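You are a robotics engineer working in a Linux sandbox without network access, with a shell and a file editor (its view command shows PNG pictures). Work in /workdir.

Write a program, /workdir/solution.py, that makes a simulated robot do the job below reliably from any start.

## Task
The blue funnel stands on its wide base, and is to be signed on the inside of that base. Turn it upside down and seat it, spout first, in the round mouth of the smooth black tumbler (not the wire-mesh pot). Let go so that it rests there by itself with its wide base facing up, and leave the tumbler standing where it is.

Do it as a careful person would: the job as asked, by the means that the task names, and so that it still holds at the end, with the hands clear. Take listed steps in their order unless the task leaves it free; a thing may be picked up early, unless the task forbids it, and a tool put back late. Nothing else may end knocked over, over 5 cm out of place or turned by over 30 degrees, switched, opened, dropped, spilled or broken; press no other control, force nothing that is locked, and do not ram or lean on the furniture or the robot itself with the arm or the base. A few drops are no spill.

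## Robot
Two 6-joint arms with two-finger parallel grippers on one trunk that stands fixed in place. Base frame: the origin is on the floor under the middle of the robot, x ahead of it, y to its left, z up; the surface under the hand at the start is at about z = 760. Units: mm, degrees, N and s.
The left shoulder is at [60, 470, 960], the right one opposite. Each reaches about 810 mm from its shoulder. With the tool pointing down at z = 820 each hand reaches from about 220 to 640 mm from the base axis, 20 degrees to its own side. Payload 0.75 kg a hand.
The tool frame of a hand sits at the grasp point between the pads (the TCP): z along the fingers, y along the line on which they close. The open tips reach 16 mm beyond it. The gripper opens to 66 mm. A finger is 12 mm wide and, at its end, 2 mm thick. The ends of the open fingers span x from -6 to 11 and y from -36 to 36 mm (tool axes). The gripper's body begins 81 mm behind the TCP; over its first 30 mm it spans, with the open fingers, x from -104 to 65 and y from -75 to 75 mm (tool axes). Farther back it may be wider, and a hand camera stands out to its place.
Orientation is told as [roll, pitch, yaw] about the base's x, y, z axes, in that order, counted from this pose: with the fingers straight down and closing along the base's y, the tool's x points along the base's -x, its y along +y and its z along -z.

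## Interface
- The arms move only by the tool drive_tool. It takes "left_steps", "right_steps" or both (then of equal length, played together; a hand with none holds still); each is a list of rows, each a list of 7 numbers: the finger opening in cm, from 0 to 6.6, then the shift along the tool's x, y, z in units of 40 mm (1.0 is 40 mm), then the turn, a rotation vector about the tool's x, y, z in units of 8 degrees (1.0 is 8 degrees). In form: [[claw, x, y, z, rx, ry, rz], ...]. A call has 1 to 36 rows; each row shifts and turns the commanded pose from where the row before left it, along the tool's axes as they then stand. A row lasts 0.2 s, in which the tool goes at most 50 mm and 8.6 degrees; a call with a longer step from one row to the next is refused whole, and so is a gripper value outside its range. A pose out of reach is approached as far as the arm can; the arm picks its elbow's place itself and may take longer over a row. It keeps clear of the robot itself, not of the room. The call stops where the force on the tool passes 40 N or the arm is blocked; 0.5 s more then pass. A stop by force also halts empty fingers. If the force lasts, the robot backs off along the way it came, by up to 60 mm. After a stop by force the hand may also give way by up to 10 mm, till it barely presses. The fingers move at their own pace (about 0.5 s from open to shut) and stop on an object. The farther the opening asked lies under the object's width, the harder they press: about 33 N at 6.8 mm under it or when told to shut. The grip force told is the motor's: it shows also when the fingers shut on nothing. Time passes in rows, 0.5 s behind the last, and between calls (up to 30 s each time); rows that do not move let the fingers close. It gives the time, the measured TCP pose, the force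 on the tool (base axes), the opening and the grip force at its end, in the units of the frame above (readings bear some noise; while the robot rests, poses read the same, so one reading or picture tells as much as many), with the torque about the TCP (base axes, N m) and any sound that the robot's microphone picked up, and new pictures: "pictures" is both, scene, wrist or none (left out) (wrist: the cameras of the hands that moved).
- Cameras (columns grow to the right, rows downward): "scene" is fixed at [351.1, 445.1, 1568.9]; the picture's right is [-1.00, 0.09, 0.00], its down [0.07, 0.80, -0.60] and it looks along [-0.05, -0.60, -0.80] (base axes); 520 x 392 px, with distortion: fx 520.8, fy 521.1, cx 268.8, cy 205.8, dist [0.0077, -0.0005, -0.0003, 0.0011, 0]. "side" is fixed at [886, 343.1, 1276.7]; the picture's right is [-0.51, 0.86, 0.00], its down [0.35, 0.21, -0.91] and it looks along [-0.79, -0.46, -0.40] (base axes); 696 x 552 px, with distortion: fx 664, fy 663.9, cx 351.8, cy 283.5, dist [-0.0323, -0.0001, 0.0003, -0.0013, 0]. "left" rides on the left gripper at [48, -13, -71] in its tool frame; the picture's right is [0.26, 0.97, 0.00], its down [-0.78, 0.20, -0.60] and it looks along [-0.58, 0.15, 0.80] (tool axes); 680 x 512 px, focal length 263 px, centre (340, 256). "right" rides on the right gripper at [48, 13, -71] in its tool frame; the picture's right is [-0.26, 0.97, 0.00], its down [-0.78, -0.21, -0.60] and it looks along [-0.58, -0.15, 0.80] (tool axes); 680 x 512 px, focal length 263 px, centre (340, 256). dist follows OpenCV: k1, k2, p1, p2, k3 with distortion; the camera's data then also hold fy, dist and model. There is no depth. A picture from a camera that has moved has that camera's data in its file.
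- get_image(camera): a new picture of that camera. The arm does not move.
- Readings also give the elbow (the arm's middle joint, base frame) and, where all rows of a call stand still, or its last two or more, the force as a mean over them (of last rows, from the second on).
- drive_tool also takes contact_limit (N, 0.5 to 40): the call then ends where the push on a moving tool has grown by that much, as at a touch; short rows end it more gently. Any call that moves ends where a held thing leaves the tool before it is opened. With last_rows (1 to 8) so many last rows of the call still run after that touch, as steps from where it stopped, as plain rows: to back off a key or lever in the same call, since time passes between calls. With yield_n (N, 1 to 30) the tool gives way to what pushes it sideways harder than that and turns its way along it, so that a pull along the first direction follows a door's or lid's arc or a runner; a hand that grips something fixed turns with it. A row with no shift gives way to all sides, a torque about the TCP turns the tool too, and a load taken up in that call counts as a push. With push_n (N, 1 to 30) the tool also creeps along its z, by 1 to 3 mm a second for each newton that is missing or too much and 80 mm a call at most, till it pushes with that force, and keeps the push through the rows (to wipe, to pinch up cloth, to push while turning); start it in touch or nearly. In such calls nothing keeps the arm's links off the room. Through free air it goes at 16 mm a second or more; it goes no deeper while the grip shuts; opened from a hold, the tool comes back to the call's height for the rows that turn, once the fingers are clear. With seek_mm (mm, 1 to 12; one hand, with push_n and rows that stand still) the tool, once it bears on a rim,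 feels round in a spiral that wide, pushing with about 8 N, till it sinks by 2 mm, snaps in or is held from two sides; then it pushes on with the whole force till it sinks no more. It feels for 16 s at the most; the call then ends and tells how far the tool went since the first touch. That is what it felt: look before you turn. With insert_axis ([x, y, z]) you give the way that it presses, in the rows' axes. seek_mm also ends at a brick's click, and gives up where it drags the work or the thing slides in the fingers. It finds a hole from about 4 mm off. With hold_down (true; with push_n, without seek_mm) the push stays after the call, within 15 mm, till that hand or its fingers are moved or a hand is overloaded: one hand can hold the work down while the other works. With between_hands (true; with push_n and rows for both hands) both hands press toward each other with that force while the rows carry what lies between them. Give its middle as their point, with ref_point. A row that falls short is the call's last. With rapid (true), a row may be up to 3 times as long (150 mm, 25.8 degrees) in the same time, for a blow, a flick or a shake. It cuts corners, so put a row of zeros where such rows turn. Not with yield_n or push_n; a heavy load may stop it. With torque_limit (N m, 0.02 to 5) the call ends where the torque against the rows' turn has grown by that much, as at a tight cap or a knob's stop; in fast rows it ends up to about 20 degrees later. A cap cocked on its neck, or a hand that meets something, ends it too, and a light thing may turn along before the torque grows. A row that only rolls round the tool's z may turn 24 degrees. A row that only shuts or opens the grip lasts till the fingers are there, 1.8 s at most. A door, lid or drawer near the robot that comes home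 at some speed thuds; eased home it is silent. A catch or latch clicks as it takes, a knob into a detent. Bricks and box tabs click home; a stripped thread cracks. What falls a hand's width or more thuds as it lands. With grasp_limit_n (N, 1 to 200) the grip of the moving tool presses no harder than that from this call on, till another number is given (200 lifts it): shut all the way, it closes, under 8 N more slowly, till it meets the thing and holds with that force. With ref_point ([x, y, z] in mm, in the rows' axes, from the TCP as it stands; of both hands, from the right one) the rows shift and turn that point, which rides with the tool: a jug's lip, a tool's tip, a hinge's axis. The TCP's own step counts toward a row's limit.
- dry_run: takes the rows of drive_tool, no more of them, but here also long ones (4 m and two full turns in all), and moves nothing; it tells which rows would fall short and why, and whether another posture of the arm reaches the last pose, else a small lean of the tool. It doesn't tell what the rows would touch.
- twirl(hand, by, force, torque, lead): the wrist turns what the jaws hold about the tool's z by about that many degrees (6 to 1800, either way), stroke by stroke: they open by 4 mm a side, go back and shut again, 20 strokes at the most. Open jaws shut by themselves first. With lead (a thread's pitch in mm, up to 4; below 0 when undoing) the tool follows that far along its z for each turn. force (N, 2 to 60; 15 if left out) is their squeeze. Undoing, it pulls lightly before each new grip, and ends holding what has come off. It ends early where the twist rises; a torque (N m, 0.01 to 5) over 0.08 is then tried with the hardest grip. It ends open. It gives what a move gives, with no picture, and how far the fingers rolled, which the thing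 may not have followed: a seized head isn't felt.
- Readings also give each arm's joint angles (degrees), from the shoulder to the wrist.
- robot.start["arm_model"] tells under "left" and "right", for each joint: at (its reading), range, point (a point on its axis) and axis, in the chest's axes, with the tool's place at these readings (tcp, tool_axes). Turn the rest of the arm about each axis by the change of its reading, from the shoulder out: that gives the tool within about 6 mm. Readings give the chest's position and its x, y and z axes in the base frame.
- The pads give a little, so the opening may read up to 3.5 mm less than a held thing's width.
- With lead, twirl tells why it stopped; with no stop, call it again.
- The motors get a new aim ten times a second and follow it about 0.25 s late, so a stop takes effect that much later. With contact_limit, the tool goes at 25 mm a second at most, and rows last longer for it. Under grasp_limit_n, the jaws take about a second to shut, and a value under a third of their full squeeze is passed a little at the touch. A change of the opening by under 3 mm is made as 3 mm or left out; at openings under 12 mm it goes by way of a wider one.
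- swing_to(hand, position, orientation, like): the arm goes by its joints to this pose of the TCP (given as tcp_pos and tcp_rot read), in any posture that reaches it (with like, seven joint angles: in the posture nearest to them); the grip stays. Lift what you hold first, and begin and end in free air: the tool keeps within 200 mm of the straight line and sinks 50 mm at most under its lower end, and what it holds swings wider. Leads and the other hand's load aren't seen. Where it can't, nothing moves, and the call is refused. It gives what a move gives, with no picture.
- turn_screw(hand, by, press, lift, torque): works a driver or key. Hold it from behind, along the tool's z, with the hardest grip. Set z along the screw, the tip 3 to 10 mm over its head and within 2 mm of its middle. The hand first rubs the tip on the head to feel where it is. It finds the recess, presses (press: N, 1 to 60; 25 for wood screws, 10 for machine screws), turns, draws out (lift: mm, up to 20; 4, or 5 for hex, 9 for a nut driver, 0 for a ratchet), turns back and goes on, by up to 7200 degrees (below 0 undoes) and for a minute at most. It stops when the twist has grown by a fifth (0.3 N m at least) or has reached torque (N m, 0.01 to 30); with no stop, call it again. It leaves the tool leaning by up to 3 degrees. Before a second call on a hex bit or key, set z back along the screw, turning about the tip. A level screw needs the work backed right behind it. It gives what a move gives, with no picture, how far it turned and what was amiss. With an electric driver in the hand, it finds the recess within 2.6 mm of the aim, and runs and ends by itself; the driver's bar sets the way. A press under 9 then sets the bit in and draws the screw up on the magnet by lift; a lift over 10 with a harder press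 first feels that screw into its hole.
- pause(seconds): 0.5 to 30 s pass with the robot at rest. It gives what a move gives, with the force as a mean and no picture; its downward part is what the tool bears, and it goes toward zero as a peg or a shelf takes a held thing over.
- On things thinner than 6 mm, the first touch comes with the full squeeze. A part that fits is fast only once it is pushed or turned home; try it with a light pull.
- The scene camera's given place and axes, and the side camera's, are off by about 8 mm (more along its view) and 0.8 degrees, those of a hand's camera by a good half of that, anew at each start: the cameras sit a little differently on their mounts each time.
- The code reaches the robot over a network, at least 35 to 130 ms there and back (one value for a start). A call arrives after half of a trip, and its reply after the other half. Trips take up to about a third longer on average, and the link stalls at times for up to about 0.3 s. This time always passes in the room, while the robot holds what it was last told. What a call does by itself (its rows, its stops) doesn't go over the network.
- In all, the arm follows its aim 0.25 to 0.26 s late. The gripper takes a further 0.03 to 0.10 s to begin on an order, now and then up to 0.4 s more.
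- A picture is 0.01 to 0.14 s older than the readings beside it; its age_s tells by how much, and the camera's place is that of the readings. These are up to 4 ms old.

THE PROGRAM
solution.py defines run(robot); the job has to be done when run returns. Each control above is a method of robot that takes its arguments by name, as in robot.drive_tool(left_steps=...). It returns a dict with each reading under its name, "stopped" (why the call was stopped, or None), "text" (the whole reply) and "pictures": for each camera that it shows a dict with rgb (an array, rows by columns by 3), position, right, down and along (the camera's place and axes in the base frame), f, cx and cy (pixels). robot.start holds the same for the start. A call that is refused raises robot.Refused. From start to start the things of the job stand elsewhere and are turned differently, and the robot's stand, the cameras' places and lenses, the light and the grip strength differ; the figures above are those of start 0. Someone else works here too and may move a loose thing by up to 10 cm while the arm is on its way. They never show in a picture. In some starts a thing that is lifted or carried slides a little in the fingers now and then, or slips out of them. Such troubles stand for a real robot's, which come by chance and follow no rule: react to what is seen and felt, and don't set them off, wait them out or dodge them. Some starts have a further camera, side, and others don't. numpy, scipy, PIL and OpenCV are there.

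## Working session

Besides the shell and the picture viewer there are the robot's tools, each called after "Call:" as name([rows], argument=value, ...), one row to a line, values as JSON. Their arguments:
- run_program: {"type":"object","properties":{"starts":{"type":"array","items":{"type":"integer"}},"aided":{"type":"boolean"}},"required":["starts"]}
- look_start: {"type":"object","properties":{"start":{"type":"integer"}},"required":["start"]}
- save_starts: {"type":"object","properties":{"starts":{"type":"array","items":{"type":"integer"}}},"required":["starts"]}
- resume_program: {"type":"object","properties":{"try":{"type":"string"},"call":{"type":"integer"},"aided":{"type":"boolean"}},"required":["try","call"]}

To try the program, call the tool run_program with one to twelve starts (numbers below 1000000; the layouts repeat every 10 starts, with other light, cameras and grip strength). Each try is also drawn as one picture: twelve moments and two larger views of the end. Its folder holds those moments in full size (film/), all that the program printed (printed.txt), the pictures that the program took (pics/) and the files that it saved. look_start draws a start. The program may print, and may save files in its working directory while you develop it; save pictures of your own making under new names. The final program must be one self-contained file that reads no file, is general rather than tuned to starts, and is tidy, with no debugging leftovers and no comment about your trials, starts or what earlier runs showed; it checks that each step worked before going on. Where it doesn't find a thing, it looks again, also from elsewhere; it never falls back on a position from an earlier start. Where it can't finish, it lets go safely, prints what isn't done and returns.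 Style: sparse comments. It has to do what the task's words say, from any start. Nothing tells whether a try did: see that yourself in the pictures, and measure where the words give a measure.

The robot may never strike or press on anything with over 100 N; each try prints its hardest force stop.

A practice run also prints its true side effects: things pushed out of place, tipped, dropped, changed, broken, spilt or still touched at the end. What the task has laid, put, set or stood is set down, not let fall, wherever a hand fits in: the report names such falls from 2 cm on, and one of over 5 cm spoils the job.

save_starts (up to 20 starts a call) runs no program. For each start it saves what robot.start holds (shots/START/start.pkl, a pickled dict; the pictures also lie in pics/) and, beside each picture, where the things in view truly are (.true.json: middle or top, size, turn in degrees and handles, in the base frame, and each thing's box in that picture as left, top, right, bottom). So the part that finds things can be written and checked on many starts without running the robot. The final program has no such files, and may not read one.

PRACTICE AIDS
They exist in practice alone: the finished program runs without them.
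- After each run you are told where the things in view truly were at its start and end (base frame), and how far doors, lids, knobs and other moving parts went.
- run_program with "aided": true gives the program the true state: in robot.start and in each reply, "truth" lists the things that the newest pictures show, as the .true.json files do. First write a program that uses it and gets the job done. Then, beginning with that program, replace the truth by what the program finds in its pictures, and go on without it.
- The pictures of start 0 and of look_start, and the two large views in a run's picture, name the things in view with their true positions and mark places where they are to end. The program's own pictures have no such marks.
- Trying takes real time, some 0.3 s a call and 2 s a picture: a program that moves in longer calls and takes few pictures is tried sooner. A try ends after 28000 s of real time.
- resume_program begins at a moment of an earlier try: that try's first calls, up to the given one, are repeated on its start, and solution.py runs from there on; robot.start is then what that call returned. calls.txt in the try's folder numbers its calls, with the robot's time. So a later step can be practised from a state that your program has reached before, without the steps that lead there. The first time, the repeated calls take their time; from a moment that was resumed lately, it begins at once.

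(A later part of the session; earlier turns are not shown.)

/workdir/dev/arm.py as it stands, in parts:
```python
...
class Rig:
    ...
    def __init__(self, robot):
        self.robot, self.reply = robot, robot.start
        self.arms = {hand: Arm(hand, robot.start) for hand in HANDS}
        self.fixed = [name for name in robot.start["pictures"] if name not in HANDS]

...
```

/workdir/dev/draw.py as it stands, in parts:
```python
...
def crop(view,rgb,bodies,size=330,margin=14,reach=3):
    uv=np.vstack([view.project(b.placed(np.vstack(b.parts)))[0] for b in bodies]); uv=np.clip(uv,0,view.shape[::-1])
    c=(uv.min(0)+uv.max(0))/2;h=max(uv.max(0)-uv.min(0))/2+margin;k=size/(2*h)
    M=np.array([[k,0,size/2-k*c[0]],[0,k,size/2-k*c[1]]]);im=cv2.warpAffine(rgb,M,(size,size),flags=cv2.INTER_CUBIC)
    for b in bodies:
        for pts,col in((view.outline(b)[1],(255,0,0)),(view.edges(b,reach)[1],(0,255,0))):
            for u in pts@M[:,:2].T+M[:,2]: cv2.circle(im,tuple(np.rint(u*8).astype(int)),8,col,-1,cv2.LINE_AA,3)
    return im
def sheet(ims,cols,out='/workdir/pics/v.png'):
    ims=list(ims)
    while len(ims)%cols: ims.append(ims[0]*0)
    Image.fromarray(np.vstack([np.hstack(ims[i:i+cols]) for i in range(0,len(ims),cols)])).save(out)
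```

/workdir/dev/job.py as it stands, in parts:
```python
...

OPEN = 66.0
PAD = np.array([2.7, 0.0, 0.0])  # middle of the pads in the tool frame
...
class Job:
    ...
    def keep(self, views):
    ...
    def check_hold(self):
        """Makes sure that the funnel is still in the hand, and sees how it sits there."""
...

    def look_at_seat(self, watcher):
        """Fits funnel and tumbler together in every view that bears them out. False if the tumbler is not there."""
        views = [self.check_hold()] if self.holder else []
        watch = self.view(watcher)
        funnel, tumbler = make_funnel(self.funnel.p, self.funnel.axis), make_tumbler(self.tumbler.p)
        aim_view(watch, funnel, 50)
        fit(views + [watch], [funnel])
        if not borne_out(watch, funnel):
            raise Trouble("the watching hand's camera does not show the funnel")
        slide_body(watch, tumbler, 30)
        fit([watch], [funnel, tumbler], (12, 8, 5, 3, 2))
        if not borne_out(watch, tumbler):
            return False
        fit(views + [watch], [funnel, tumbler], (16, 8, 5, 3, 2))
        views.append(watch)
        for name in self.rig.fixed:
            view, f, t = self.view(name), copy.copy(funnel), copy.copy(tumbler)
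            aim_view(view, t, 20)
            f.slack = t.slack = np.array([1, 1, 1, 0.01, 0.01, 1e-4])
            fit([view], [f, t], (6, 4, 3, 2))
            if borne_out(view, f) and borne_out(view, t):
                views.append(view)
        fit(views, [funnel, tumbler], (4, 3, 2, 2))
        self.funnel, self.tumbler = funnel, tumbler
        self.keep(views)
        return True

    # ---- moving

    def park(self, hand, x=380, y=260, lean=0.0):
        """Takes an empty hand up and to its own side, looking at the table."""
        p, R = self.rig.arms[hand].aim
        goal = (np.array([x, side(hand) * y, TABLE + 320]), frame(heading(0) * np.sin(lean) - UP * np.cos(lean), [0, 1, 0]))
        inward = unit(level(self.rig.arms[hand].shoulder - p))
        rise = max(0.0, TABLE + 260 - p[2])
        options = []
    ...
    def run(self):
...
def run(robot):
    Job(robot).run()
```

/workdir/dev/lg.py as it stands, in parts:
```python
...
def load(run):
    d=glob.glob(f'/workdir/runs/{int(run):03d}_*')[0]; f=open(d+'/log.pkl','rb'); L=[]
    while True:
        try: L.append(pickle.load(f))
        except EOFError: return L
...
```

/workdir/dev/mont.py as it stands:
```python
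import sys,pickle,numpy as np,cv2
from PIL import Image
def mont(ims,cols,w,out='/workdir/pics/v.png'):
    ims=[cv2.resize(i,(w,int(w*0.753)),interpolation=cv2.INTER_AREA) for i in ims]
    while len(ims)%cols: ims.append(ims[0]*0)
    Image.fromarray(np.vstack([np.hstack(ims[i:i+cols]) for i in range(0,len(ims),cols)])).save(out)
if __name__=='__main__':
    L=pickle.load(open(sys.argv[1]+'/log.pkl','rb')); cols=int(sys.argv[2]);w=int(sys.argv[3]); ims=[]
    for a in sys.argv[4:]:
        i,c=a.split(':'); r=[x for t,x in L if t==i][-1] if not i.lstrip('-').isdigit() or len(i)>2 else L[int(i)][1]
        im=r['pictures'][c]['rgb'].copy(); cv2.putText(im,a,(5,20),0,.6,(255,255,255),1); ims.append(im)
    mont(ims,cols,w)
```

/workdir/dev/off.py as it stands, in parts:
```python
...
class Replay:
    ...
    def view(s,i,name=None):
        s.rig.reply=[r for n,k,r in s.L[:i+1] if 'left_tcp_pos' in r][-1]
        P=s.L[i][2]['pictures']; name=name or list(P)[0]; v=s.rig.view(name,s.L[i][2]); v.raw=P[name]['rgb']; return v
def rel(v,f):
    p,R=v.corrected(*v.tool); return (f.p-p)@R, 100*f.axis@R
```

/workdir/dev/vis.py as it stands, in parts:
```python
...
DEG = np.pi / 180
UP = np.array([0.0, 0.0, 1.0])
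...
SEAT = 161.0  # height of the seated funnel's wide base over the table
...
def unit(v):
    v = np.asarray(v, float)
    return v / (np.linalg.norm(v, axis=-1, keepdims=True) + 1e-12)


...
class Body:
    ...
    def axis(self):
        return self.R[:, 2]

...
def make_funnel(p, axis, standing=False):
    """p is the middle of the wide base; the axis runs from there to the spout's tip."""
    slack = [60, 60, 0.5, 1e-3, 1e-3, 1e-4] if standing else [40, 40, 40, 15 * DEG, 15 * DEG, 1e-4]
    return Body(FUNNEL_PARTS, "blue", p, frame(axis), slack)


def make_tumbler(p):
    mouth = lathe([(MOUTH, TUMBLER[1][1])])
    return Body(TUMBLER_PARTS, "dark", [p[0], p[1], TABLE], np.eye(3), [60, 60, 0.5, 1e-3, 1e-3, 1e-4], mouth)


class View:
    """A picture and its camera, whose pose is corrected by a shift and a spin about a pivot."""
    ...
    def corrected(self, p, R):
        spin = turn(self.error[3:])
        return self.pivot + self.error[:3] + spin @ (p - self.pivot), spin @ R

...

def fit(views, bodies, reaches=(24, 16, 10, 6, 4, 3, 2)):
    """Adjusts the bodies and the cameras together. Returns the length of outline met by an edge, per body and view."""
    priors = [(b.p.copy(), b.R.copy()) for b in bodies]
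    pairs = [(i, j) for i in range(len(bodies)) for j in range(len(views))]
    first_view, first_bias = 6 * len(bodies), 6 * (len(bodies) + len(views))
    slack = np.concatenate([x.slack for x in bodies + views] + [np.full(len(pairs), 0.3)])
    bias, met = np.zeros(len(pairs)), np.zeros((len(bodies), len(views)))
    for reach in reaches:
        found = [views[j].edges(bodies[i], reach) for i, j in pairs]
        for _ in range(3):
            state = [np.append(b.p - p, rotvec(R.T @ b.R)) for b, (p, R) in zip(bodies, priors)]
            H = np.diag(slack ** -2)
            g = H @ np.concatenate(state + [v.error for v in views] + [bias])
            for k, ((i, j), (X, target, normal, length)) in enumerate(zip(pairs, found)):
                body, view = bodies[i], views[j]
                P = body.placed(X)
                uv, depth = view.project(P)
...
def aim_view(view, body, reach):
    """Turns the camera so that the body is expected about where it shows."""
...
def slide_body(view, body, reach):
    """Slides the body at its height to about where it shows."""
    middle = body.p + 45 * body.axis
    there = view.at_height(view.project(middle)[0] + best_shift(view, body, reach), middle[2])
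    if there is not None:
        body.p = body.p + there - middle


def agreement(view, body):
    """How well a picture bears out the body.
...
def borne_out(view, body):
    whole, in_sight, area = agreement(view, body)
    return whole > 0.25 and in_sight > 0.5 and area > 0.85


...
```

```bash
cd /workdir/dev; cat dbg.py wrap.py lg.py off.py draw.py t4.py; ls /workdir /workdir/runs /workdir/runs/*6*; cat /workdir/runs/*6*/printed.txt | tail -120
```

```text
# ---- development only
import pickle, time
np.set_printoptions(precision=1, suppress=True, linewidth=200)
class Spy:
    def __init__(s, robot):
        s.r = robot; s.start = robot.start; s.Refused = robot.Refused; s.n = 0
        s.f = open('log.pkl', 'wb'); pickle.dump(('start', {}, robot.start), s.f)
    def __getattr__(s, name):
        def call(**kw):
            r = getattr(s.r, name)(**kw); s.n += 1
            pickle.dump((name, kw, r), s.f); s.f.flush()
            for h in HANDS:
                if h + '_steps' in kw and name == 'drive_tool':
                    print(f"  #{s.n} t{r['t']} {h[0]} n{len(kw[h+'_steps'])} p{np.array(r[h+'_tcp_pos']).round()} q{np.array(r[h+'_joint angles'])[[0,1,3,4,5,6]].round()} F{np.array(r[h+'_force']).round()} gap {r[h+'_finger_gap']}/{r[h+'_grasp_force']}", r['stopped'] or '', r.get('sound', ''))
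            if name == 'get_image': print(f"  #{s.n} {kw['camera']}")
            return r
        return call
def truth(r, name='funnel'):
    for t in r.get('truth', []):
        if t['name'] == name: return {k: v for k, v in t.items() if k in ('centre', 'yaw', 'tilt', 'foot_top_z')}
_run = run
def run(robot):
    spy = Spy(robot)
    try: _run(spy)
    finally:
        r = robot.get_image(camera='scene'); r2 = robot.get_image(camera='left')
        print('TRUTH', truth(r) or truth(r2), truth(r, 'black tumbler'), 'cpu', round(time.process_time()))
import sys,pickle,glob,numpy as np,cv2
from mont import mont
def load(run):
    d=glob.glob(f'/workdir/runs/{int(run):03d}_*')[0]; f=open(d+'/log.pkl','rb'); L=[]
    while True:
        try: L.append(pickle.load(f))
        except EOFError: return L
if __name__=='__main__':
    L=load(sys.argv[1]); ims=[]
    for a in sys.argv[4:]:
        i,_,c=a.partition(':'); P=L[int(i)][2]['pictures']; im=P[c or list(P)[0]]['rgb'].copy(); cv2.putText(im,a,(5,22),0,.7,(255,255,255),2); ims.append(im)
    mont(ims,int(sys.argv[2]),int(sys.argv[3]))
import sys
exec(open('/workdir/dev/vis.py').read()); exec(open('/workdir/dev/arm.py').read())
from lg import load
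import draw
np.set_printoptions(precision=1,suppress=True,linewidth=170)
class Replay:
    def __init__(s,run):
        s.L=load(run); s.start=s.L[0][2]; s.rig=Rig(s)
        for h in HANDS: s.rig.arms[h].mount=fit_mount(s.start,h)[0]
    def view(s,i,name=None):
        s.rig.reply=[r for n,k,r in s.L[:i+1] if 'left_tcp_pos' in r][-1]
        P=s.L[i][2]['pictures']; name=name or list(P)[0]; v=s.rig.view(name,s.L[i][2]); v.raw=P[name]['rgb']; return v
def rel(v,f):
    p,R=v.corrected(*v.tool); return (f.p-p)@R, 100*f.axis@R
from vis import *
from PIL import Image
def crop(view,rgb,bodies,size=330,margin=14,reach=3):
    uv=np.vstack([view.project(b.placed(np.vstack(b.parts)))[0] for b in bodies]); uv=np.clip(uv,0,view.shape[::-1])
    c=(uv.min(0)+uv.max(0))/2;h=max(uv.max(0)-uv.min(0))/2+margin;k=size/(2*h)
    M=np.array([[k,0,size/2-k*c[0]],[0,k,size/2-k*c[1]]]);im=cv2.warpAffine(rgb,M,(size,size),flags=cv2.INTER_CUBIC)
    for b in bodies:
        for pts,col in((view.outline(b)[1],(255,0,0)),(view.edges(b,reach)[1],(0,255,0))):
            for u in pts@M[:,:2].T+M[:,2]: cv2.circle(im,tuple(np.rint(u*8).astype(int)),8,col,-1,cv2.LINE_AA,3)
    return im
def sheet(ims,cols,out='/workdir/pics/v.png'):
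    ims=list(ims)
    while len(ims)%cols: ims.append(ims[0]*0)
    Image.fromarray(np.vstack([np.hstack(ims[i:i+cols]) for i in range(0,len(ims),cols)])).save(out)
from off import *
R=Replay(4);ims=[]
for i,p,a in[(13,[468,219,872],UP),(17,[452,58,958],[0,1,0]),(34,[452,58,958],[0,1,0]),(35,[446,50,955],[0,1,0]),(50,[446,46,955],[0,1,0]),(51,[450,50,960],[0,1,0])]:
    v=R.view(i);f=make_funnel(p,np.array(a,float));aim_view(v,f,40);m=fit([v],[f]);print(i,m,*rel(v,f))
    im=v.raw.copy();im=(255*(im/255.)**.7).astype(np.uint8);im[v.blue^ndimage.binary_erosion(v.blue)]=(255,255,255)
    ims.append(draw.crop(v,im,[f],520))
draw.sheet(ims,3)
/workdir:
crop.py
dev
fitprof.py
pics
runs
shots
show.py
solution.py
start0

/workdir/runs:
002_start2
003_start2
004_start2
005_start2
006_start2

/workdir/runs/006_start2:
calls.txt
film
film.png
log.pkl
pics
printed.txt
solution.py
  #1 t5.6 r n10 p[ 381. -259. 1073.] q[33.  6. 81.  1. 95. 33.] F[16. 12.  8.] gap 66.0/0.1  
  #2 t8.0 l n9 p[476. 215. 969.] q[31. 27. 69.  0. 84.  0.] F[-15.   9.  -3.] gap 66.0/0.0  
  #3 left
  #4 left
  #5 t10.5 l n7 p[478. 215. 917.] q[31. 30. 74.  2. 77. -1.] F[ 3. -3.  6.] gap 66.0/0.1  
  #6 left
  #7 t12.2 l n5 p[476. 216. 886.] q[31. 32. 77.  2. 72. -2.] F[ 3. -2.  6.] gap 66.0/0.1  
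  #8 left
  #9 t13.9 l n4 p[478. 216. 859.] q[31. 34. 79.  2. 69. -2.] F[ 3. -1.  6.] gap 66.0/0.0  
  #10 left
  #11 t15.5 l n2 p[478. 215. 858.] q[31. 34. 79.  2. 69. -2.] F[-1.  0.  5.] gap 17.2/22.1  
  #12 t17.7 l n8 p[478. 217. 992.] q[30. 30. 60.  2. 94. -1.] F[-2.  0. -9.] gap 17.2/22.1  
  #13 left
  #14 t22.0 l n17 p[486. 154. 995.] q[ 15.  32.  97. 100.  79. -40.] F[ 3. -1.  5.] gap 17.2/22.3  
  #15 left
  #16 t25.4 r n13 p[ 484.  -18. 1102.] q[33. 32. 53. 53. 65. 22.] F[-21. -14.  -7.] gap 66.0/0.1  
  #17 left
  #18 right
  #19 t27.0 r n3 p[ 473.  -21. 1064.] q[34. 27. 72. 63. 52. 12.] F[22. 13.  2.] gap 66.0/0.1  
  #20 t28.8 r n6 p[ 472.   12. 1067.] q[37. 30. 67. 62. 50. 14.] F[-13. -12.  -1.] gap 66.0/0.0  
  #21 right
  #22 t30.4 r n4 p[ 473.   33. 1048.] q[39. 33. 65. 62. 46. 13.] F[-17. -15.  -3.] gap 66.0/0.1  
  #23 right
  #24 t32.0 r n4 p[ 475.   51. 1040.] q[41. 36. 62. 61. 43. 14.] F[-16. -16.  -1.] gap 66.0/0.1  
  #25 right
  #26 t33.2 r n2 p[ 473.   52. 1039.] q[41. 36. 62. 63. 44. 13.] F[-17. -12.  -2.] gap 66.0/0.1  
  #27 right
  #28 t34.4 r n2 p[ 475.   52. 1036.] q[41. 36. 62. 63. 44. 12.] F[6. 5. 5.] gap 66.0/0.0  
  #29 right
  #30 t36.0 r n2 p[ 476.   51. 1036.] q[41. 36. 62. 63. 44. 12.] F[-2. -2.  1.] gap 4.2/22.1  
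  #31 right
  #32 t37.4 l n2 p[485. 153. 992.] q[ 15.  32.  97. 100.  79. -40.] F[0. 1. 3.] gap 65.8/0.1  
  #33 t39.2 l n6 p[485. 224. 978.] q[  6.  32. 101.  95.  86. -41.] F[14. -4. -8.] gap 65.8/0.0  
  #34 t43.2 l n17 p[ 378.  260. 1081.] q[33.  4. 81.  1. 94. 33.] F[-11.   7. -10.] gap 65.8/0.1  
  #35 right
  #36 t45.0 r n5 p[ 478.   51. 1082.] q[40. 36. 53. 55. 50. 25.] F[-11.  -8.  -8.] gap 4.2/22.3  
  #37 right
  #38 t51.2 r n26 p[ 442.  -97. 1021.] q[ 45.  17.  80.  -3.  56. -84.] F[16. 16.  3.] gap 4.2/22.0  
  #39 right
  #40 t54.4 l n12 p[ 394.   65. 1018.] q[50.  8. 98.  2. 32. -4.] F[ 2. -3.  7.] gap 65.8/0.0  
  #41 right
  #42 left
  #43 scene
  #44 side
seat [ -2.4  -9.6 108.1] 6.781002087891838 [ -3.7 -53.4   1.9] [11.5 43.7 89.2]
  #45 t56.5 r n3 p[ 441.  -87. 1021.] q[ 44.  16.  81.   6.  52. -88.] F[10. 10.  6.] gap 4.2/21.5  
  #46 right
  #47 left
  #48 scene
  #49 side
seat [ -0.7  -1.  108. ] 1.8482498164611985 [  1.3 -53.8   4.7] [ 3.6 52.1 85.3]
  #50 t58.5 r n2 p[ 443.  -87. 1018.] q[ 44.  16.  81.   3.  52. -87.] F[8. 4. 5.] gap 4.2/22.1  
  #51 right
  #52 left
  #53 scene
  #54 side
seat [  4.6  -3.5 104.7] 3.0493498051521817 [  4.3 -53.5  15.4] [-1.1 53.2 84.6]
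  #55 t60.6 r n2 p[ 439.  -85. 1013.] q[ 46.  16.  82.  -2.  51. -84.] F[3. 3. 2.] gap 4.2/22.0  
  #56 right
  #57 left
  #58 scene
  #59 side
seat [ -6.6   3.9 102.6] 5.482312252627226 [ -4.4 -55.2   2. ] [ 6.7 49.1 86.9]
  #60 t63.7 r n7 p[441. -86. 980.] q[ 44.  18.  86.   7.  46. -88.] F[2. 2. 8.] gap 4.2/22.6  
  #61 right
TRUTH {'centre': [486.0, -51.0, 926.0], 'yaw': -20.0, 'tilt': 179, 'foot_top_z': [862.0, 991.0]} {'centre': [480.0, -50.0, 823.0], 'yaw': 90.0, 'tilt': 0, 'foot_top_z': [760.0, 885.0]} cpu 9
Traceback (most recent call last):
  File "solution.py", line 1002, in run
    try: _run(spy)
         ~~~~^^^^^
  File "solution.py", line 976, in run
    Job(robot).run()
    ~~~~~~~~~~~~~~^^
  File "solution.py", line 970, in run
    watcher = self.seat()
  File "solution.py", line 940, in seat
    if not self.look_at_seat(watcher):
           ~~~~~~~~~~~~~~~~~^^^^^^^^^
  File "solution.py", line 725, in look_at_seat
    views = [self.check_hold()] if self.holder else []
             ~~~~~~~~~~~~~~~^^
  File "solution.py", line 720, in check_hold
    self.follow(view, make_funnel(p + R @ self.held[0], R @ self.held[1]), (0, 25, 70))
    ~~~~~~~~~~~^^^^^^^^^^^^^^^^^^^^^^^^^^^^^^^^^^^^^^^^^^^^^^^^^^^^^^^^^^^^^^^^^^^^^^^^
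  File "solution.py", line 712, in follow
    raise Trouble(f"the {view.name} hand's camera does not show the funnel where it should be")
<run_path>.Trouble: the right hand's camera does not show the funnel where it should be
```

```bash
cd /workdir/dev; python lg.py 6 3 520 29 31 35 37 39 41 46 61 42 57 58 59
```

```text
(no output)
```

View /workdir/pics/v.png

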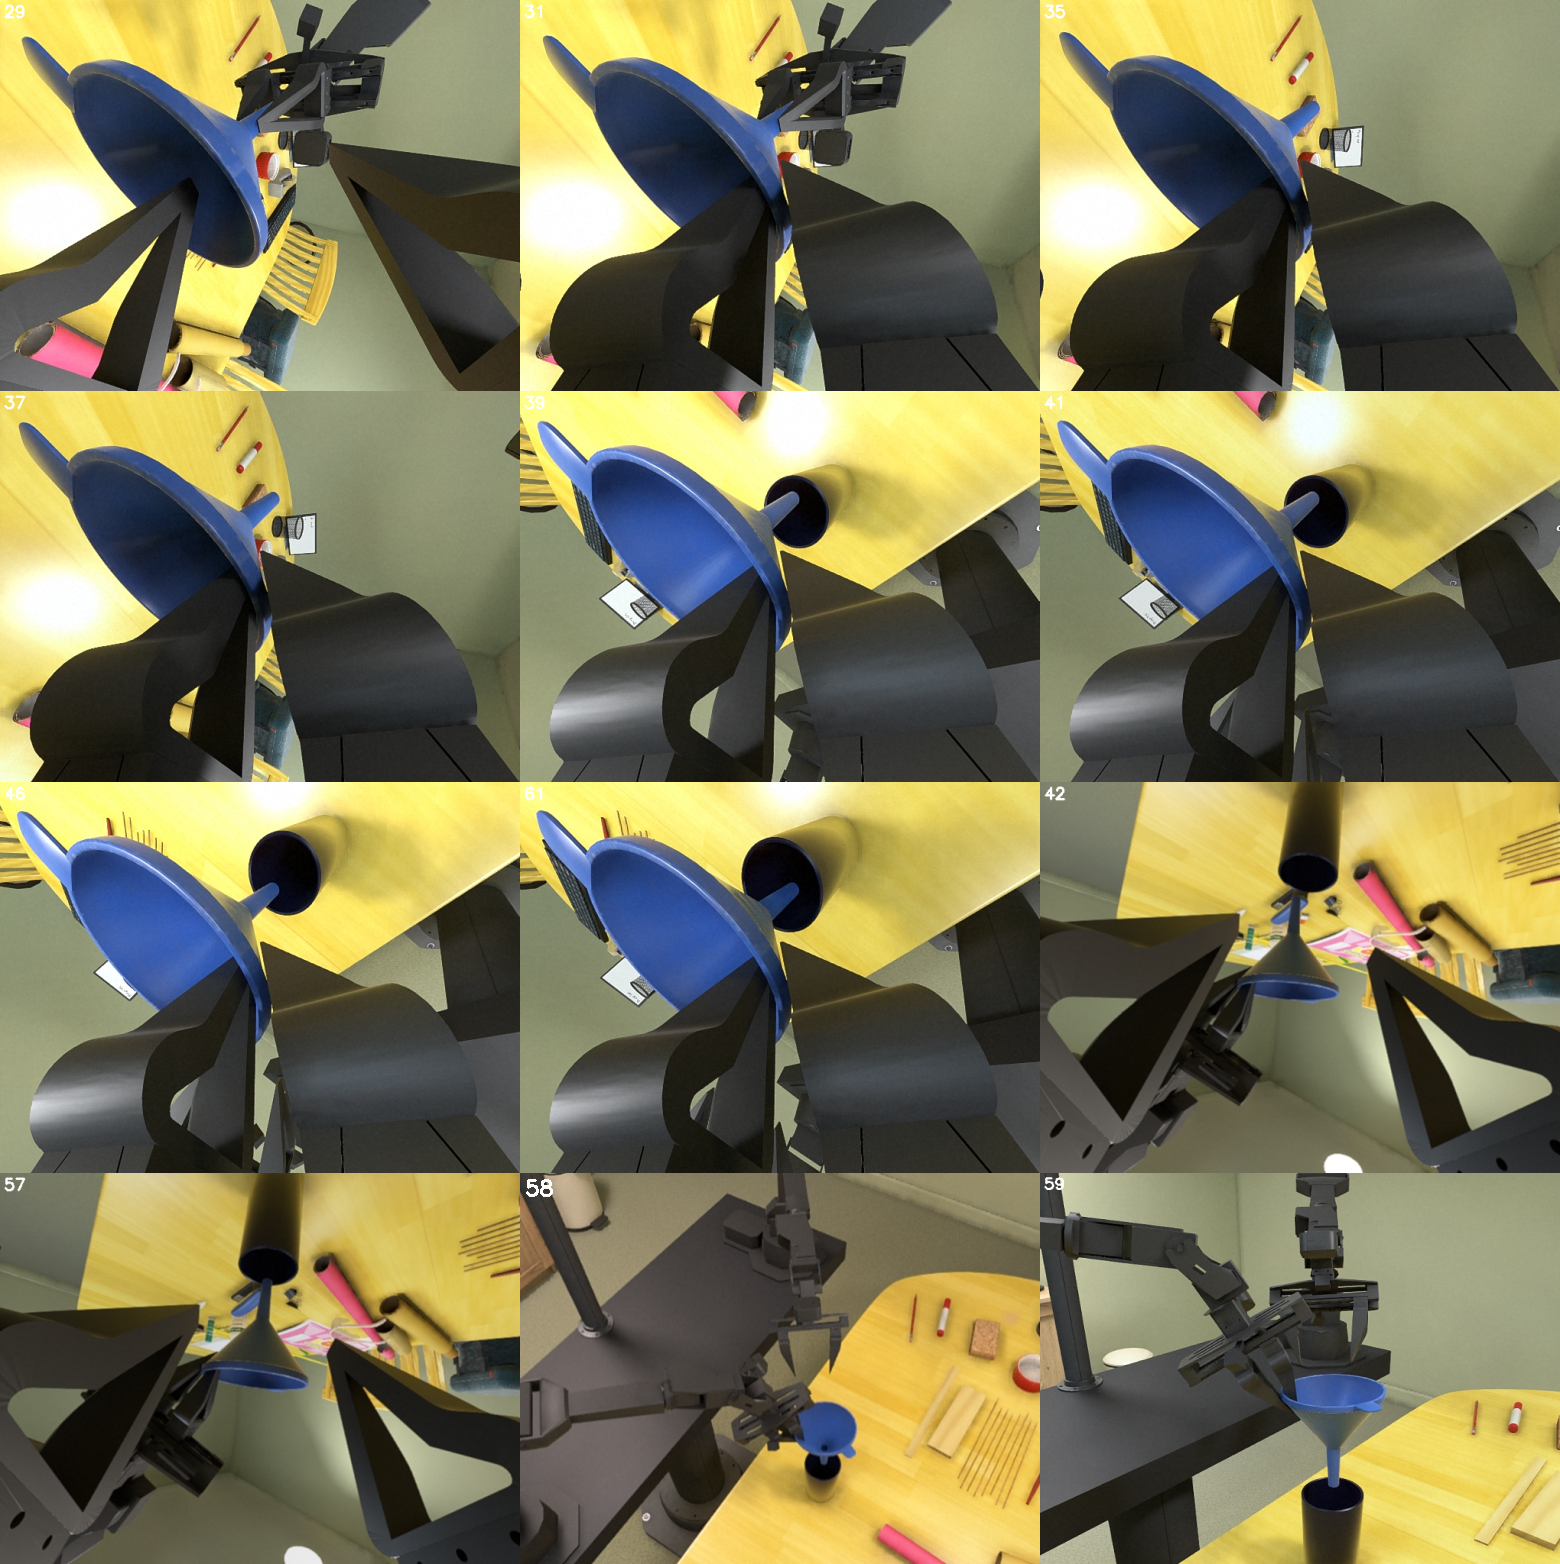

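```bash
cd /workdir/dev; cat > t5.py <<'E'
from off import *
R=Replay(6);ims=[]
held=(np.array([2,-49,17.]),unit([0,.49,.87]))
for i in (29,31,35,37,39,46,51,56,61):
    v=R.view(i);p,T=v.tool
    f=make_funnel(p+T@held[0],T@held[1]);m=fit([v],[f],(24,16,10,6,4,3,2));print(i,m,*rel(v,f),np.round(agreement(v,f),2)*100)
    im=v.raw.copy();im=(255*(im/255.)**.7).astype(np.uint8);im[v.hidden^ndimage.binary_erosion(v.hidden)]=(255,0,255)
    ims.append(draw.crop(v,im,[f],520))
draw.sheet(ims,3)
E
python t5.py
```

```text
29 [[579.1]] [  2.4 -49.7  15.4] [-0.4 50.5 86.3] [ 68.  75. 100.]
31 [[464.6]] [  2.7 -48.   15.6] [ 0.2 49.3 87. ] [ 52.  72. 100.]
35 [[496.9]] [  3.3 -48.4  15. ] [-0.6 49.1 87.1] [ 59.  79. 100.]
37 [[543.7]] [  3.4 -48.4  14.9] [-0.6 49.  87.2] [ 62.  82. 100.]
39 [[365.4]] [  3.4 -47.6  13.6] [-0.7 48.4 87.5] [41. 53. 99.]
46 [[400.1]] [  3.7 -48.4  14.6] [-0.9 48.  87.7] [46. 60. 99.]
51 [[433.5]] [  3.7 -48.2  14.5] [-0.7 47.9 87.8] [51. 68. 99.]
56 [[431.3]] [  3.7 -48.2  14.4] [-0.7 47.8 87.8] [49. 65. 99.]
61 [[411.9]] [  3.9 -48.3  14.7] [-0.6 47.5 88. ] [ 48.  63. 100.]
```

View /workdir/pics/v.png

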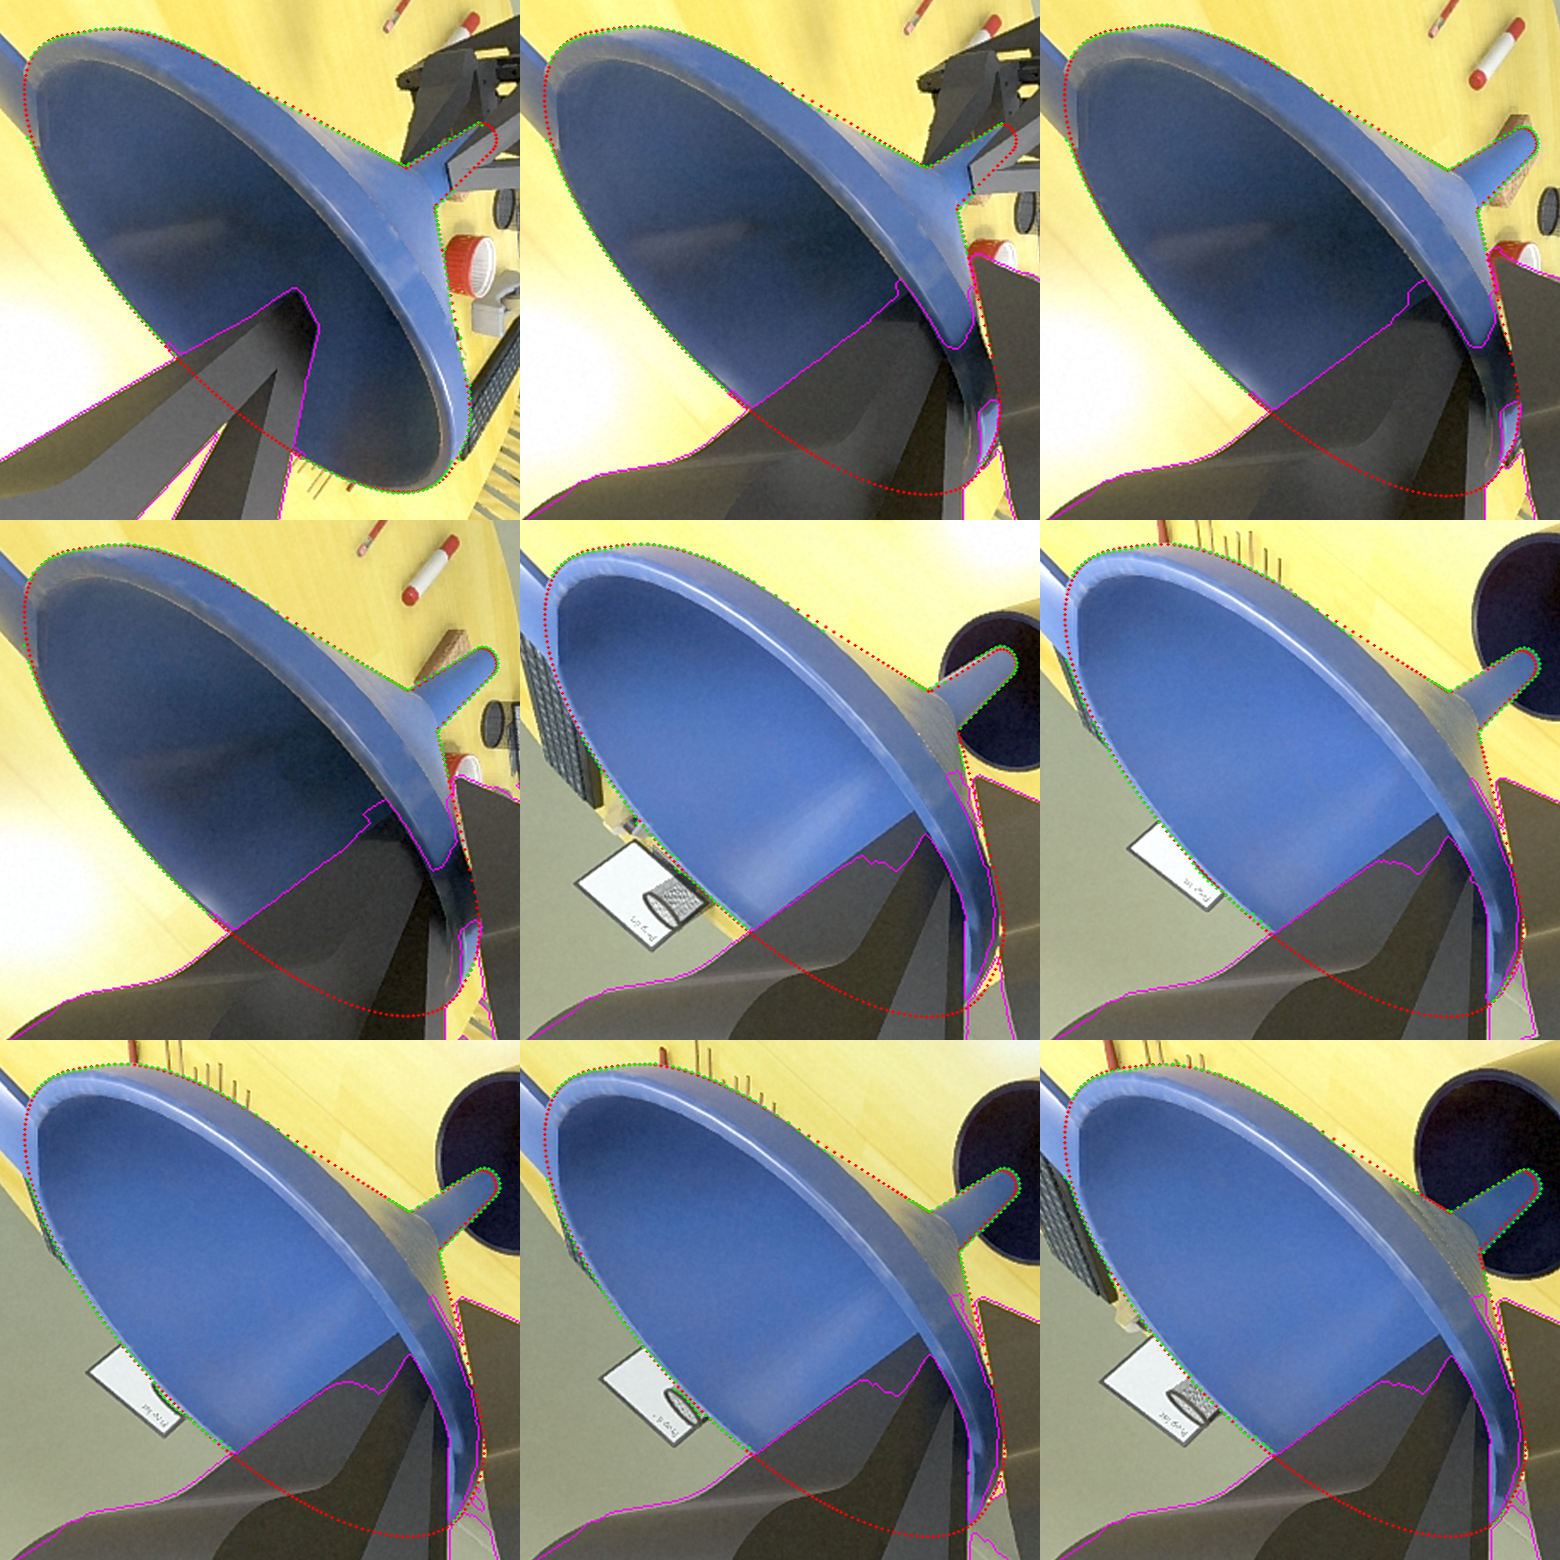

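```bash
cd /workdir/dev; cat > rp.py <<'E'
import sys
for n in ('vis','arm','job'): exec(compile(open(f'/workdir/dev/{n}.py').read(),n+'.py','exec'))
from lg import load
import draw
np.set_printoptions(precision=1,suppress=True,linewidth=170)
class End(BaseException): pass
class Played:
    class Refused(Exception): pass
    def __init__(s,run,stop=10**9):
        s.L=load(run); s.start=s.L[0][2]; s.n=0; s.stop=stop
    def __getattr__(s,name):
        def call(**kw):
            s.n+=1
            if s.n>=min(len(s.L),s.stop+1): raise End('log over')
            n,k,r=s.L[s.n]
            if n!=name or k.get('camera')!=kw.get('camera') or [a for a in k if 'steps' in a]!=[a for a in kw if 'steps' in a]: raise End(f'diverged at {s.n}: {n} {list(k)} vs {name} {list(kw)}')
            return r
        return call
_init=View.__init__
def _i(s,name,picture): _init(s,name,picture); s.raw=picture['rgb']
View.__init__=_i
def rel(v,f):
    p,R=v.corrected(*v.tool); return (f.p-p)@R, 100*f.axis@R
def shot(v,bodies,size=520):
    im=(255*(v.raw/255.)**.7).astype(np.uint8); return draw.crop(v,im,bodies,size)
def upto(run,stop):
    robot=Played(run,stop); job=Job(robot)
    try: job.run()
    except End as e: print('end',e)
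    robot.stop=10**9; robot.n=min(robot.n,stop)
    return robot,job
E
cat > t6.py <<'E'
from rp import *
robot,job=upto(6,40); ims=[]
print(job.held, job.errors)
hv=job.check_hold(); print('hold',*rel(hv,job.funnel))
watch=job.view('left')
funnel, tumbler = make_funnel(job.funnel.p, job.funnel.axis), make_tumbler(job.tumbler.p)
ims.append(shot(watch,[funnel,tumbler]))
aim_view(watch, funnel, 50); ims.append(shot(watch,[funnel,tumbler]))
fit([hv,watch], [funnel]); print(*rel(hv,funnel),agreement(watch,funnel)); ims.append(shot(watch,[funnel,tumbler]))
slide_body(watch, tumbler, 30)
fit([watch], [funnel, tumbler], (12, 8, 5, 3, 2));print(*rel(hv,funnel),agreement(watch,funnel),agreement(watch,tumbler)); ims.append(shot(watch,[funnel,tumbler]))
ims.append(shot(hv,[funnel,tumbler]))
fit([hv,watch], [funnel, tumbler], (16, 8, 5, 3, 2));print(*rel(hv,funnel)); ims.append(shot(hv,[funnel,tumbler]))
draw.sheet(ims,3)
E
python t6.py
```

```text
end log over
(array([  3.4, -47.9,  14.2]), array([-0. ,  0.5,  0.9])) {'left': array([-0., -0., -0.,  0.,  0., -0.]), 'right': array([ 0.,  0.,  0., -0., -0.,  0.])}
hold [  3.4 -47.2  13.2] [-0.5 48.3 87.5]
[  3.5 -47.3  13.4] [-0.5 48.4 87.5] (np.float64(0.7889536460308992), np.float64(0.7595364798402291), np.float64(0.9959229579642908))
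[ -1.4 -63.2  11.8] [ 9.  44.6 89.1] (np.float64(0.7653348872083099), np.float64(0.7367076042364953), np.float64(0.9946493945367502)) (np.float64(0.7303968233164448), np.float64(0.791423186431629), np.float64(1.0))
[ -3.6 -53.5   1.7] [12.8 44.3 88.7]
```

View /workdir/pics/v.png

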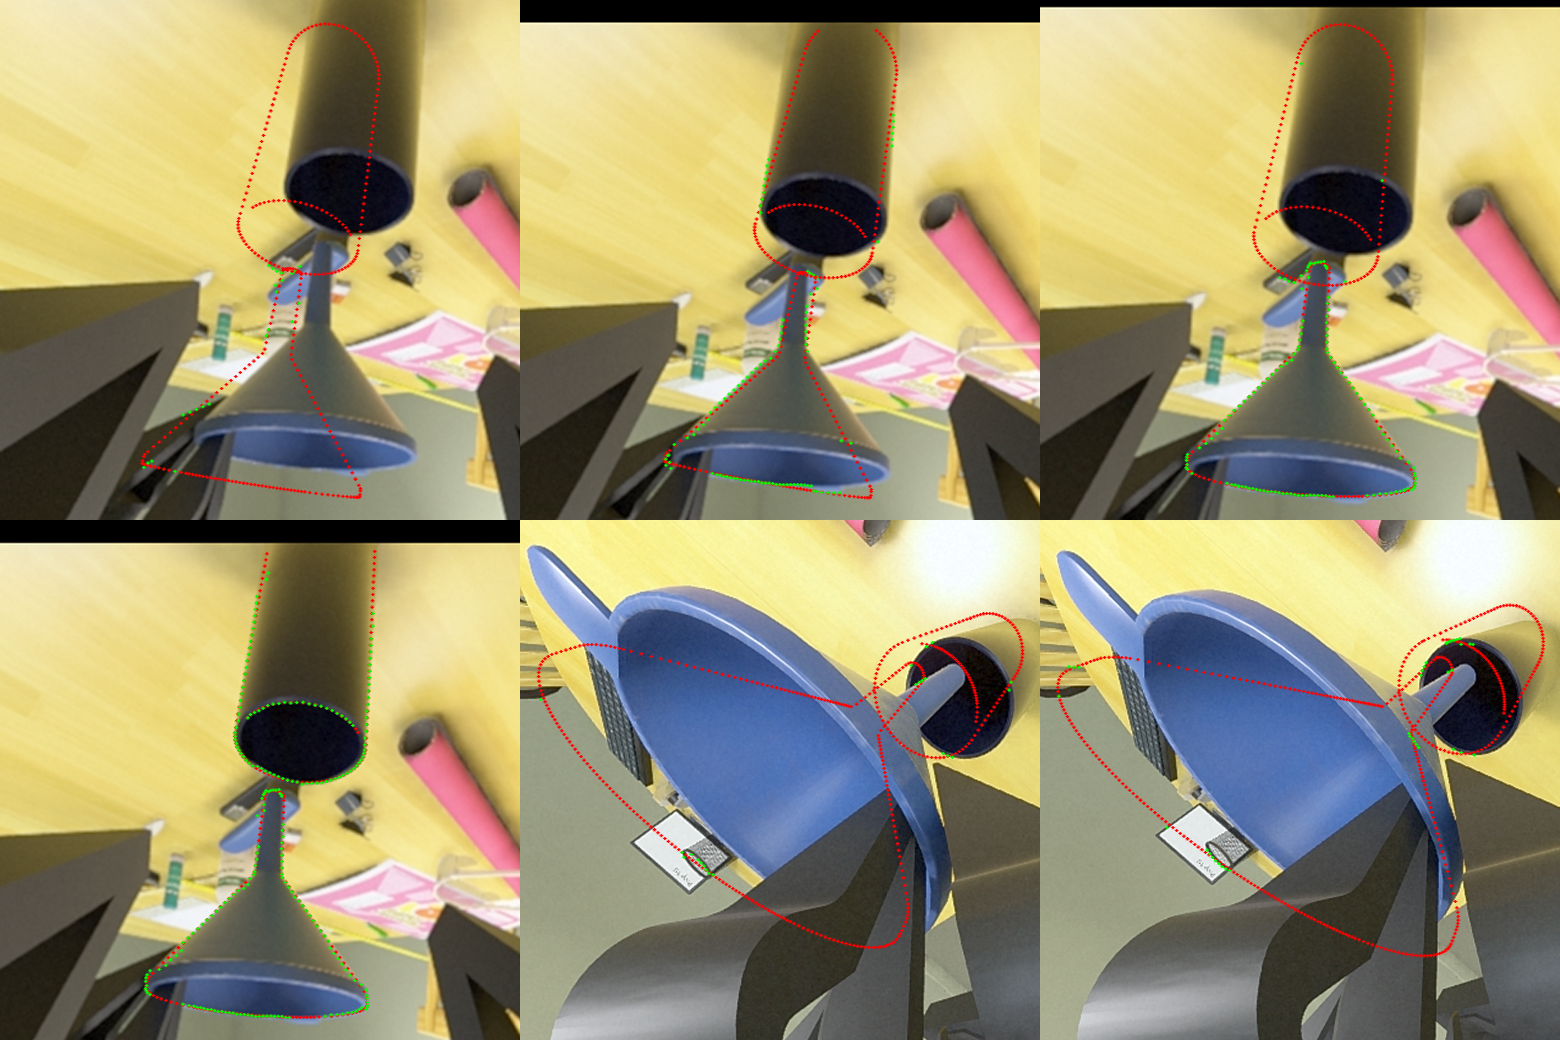

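```bash
cd /workdir/dev; mkdir -p old; cp vis.py arm.py job.py old/
python - <<'E'
s=open('vis.py').read()
s=s.replace('''def fit(views, bodies, reaches=(24, 16, 10, 6, 4, 3, 2)):
    """Adjusts the bodies and the cameras together. Returns the length of outline met by an edge, per body and view."""
    priors = [(b.p.copy(), b.R.copy()) for b in bodies]
    pairs = [(i, j) for i in range(len(bodies)) for j in range(len(views))]
''','''def fit(views, bodies, reaches=(24, 16, 10, 6, 4, 3, 2), edges=None):
    """Adjusts bodies and cameras together, to the edges within each reach or to those given per (body, view).

    Returns the length of outline that an edge meets, per body and view.
    """
    priors = [(b.p.copy(), b.R.copy()) for b in bodies]
    pairs = list(edges or np.ndindex(len(bodies), len(views)))
''')
s=s.replace("found = [views[j].edges(bodies[i], reach) for i, j in pairs]","found = [edges[i, j] if edges else views[j].edges(bodies[i], reach) for i, j in pairs]")
open('vis.py','w').write(s)
s=open('job.py').read()
a=s.index("    def look_at_seat"); b=s.index("    # ---- moving")
s=s[:a]+'''    def look_at_seat(self, watcher=None):
        """Fits funnel and tumbler in each view, then in all together. False unless some view bears out both."""
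        views = [self.check_hold()] if self.holder else []
        views += [self.view(name) for name in self.rig.cameras if name != self.holder]
        bodies, edges = [make_funnel(self.funnel.p, self.funnel.axis), make_tumbler(self.tumbler.p)], {}
        for j, view in enumerate(views):
            funnel, tumbler = pair = [copy.copy(body) for body in bodies]
            if view.name != self.holder:
                aim_view(view, funnel, 50 if view.tool else 25)
                fit([view], [funnel], (24, 16, 10, 6, 4, 3, 2) if view.tool else (10, 6, 4, 3, 2))
            slide_body(view, tumbler, 30 if view.tool else 15)
            fit([view], pair, (12, 8, 5, 3, 2))
            edges.update({(i, j): view.edges(body, 2) for i, body in enumerate(pair) if borne_out(view, body)})
            if DEBUG: DEBUG(view, pair)
        if not any((0, j) in edges and (1, j) in edges for j in range(len(views))):
            return False
        met = fit(views, bodies, (100, 30, 10, 4, 2, 2), edges)
        if DEBUG: print('met', [(views[j].name, i, int(met[i, j]), int(e[3].sum())) for (i, j), e in edges.items()])
        self.funnel, self.tumbler = bodies
        self.keep([view for j, view in enumerate(views) if (0, j) in edges])
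        return True

'''+s[b:]
s=s.replace("OPEN = 66.0","DEBUG = None\nOPEN = 66.0")
open('job.py','w').write(s)
s=open('arm.py').read()
s=s.replace('''        self.fixed = [name''','''        self.cameras = list(robot.start["pictures"])
        self.fixed = [name''')
open('arm.py','w').write(s)
E
cat > t6.py <<'E'
from rp import *
robot,job=upto(6,40); ims=[]
job.rig.cameras=['right','left','scene','side']
def DEBUG(v,pair):
    print(v.name,[np.round(agreement(v,b),2)*100 for b in pair]); ims.append(shot(v,pair,400))
for k in range(4):
    print(job.look_at_seat(), job.funnel.p-job.tumbler.p-SEAT*UP, job.funnel.axis*57.3, job.held[0], job.held[1]*100, job.tumbler.p, {k:np.r_[e[:3],e[3:]/DEG] for k,e in job.errors.items()})
    job.rig.reply=robot.drive_tool(right_steps=0)
draw.sheet(ims,4)
E
python t6.py
```

```text
end log over
True [ -2.1  -9.9 108. ] [  3.2  -5.6 -56.9] [  3.3 -46.8  13. ] [-0.  48.3 87.6] [486.3 -49.1 760. ] {'left': array([ -4.9, -10.1,   4.1,  -0.8,  -6.2,  -2.4]), 'right': array([ 2.1,  9.5, -2.4, -4.8, -4.2, -0.3]), 'scene': array([-1.9,  1.5,  6.2,  0.2,  0.3,  0. ]), 'side': array([ 4.5, -1.7, -9.5,  0.2,  0.3, -0.1])}
True [ -1.3  -0.5 107.8] [ -0.9   1.8 -57.3] [  3.7 -48.4  14.8] [-0.8 47.9 87.8] [485.5 -48.2 760. ] {'left': array([-2.9, -7.5,  2.1, -1.2, -6.4, -3.6]), 'right': array([-0.2,  8.3, -3. , -4.6, -2.9, -0.1]), 'scene': array([-1.3, -0.3,  6.8,  0.2,  0.3,  0.1]), 'side': array([  4.4,  -1. , -11.5,   0.3,   0.4,  -0.1])}
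True [ -0.6  -0.2 105.4] [  0.1   1.1 -57.3] [  3.7 -48.1  14.5] [-0.5 47.7 87.9] [483.9 -47.4 760. ] {'left': array([-2.1, -7.8, -0.8, -1.6, -6.6, -3.9]), 'right': array([-1.7, 10.3, -2.8, -4.2, -2.2,  0.1]), 'scene': array([-0.9, -0.8,  5.9,  0.4,  0.4,  0.1]), 'side': array([  4.7,  -2.2, -10.4,   0.3,   0.5,  -0.1])}
True [ -5.6   2.8 102.5] [  2.5  -0.4 -57.2] [  3.7 -48.2  14.5] [-0.7 47.8 87.8] [483.  -45.5 760. ] {'left': array([ 0.3, -7.2, -1.9, -1.5, -6.3, -4.4]), 'right': array([-3.1, 12.4, -1.6, -3.4, -2.5, -0.1]), 'scene': array([-1.9, -1.9,  6.9,  0.5,  0.4,  0.1]), 'side': array([ 4.8, -3.8, -9.9,  0.6,  0.4, -0.1])}Traceback (most recent call last):
  File "/workdir/dev/t6.py", line 9, in <module>
    draw.sheet(ims,4)
    ~~~~~~~~~~^^^^^^^
  File "/workdir/dev/draw.py", line 14, in sheet
    Image.fromarray(np.vstack([np.hstack(ims[i:i+cols]) for i in range(0,len(ims),cols)])).save(out)
                    ~~~~~~~~~^^^^^^^^^^^^^^^^^^^^^^^^^^^^^^^^^^^^^^^^^^^^^^^^^^^^^^^^^^^^
    return _nx.concatenate(arrs, 0, dtype=dtype, casting=casting)
           ~~~~~~~~~~~~~~~^^^^^^^^^^^^^^^^^^^^^^^^^^^^^^^^^^^^^^^
ValueError: need at least one array to concatenate
```

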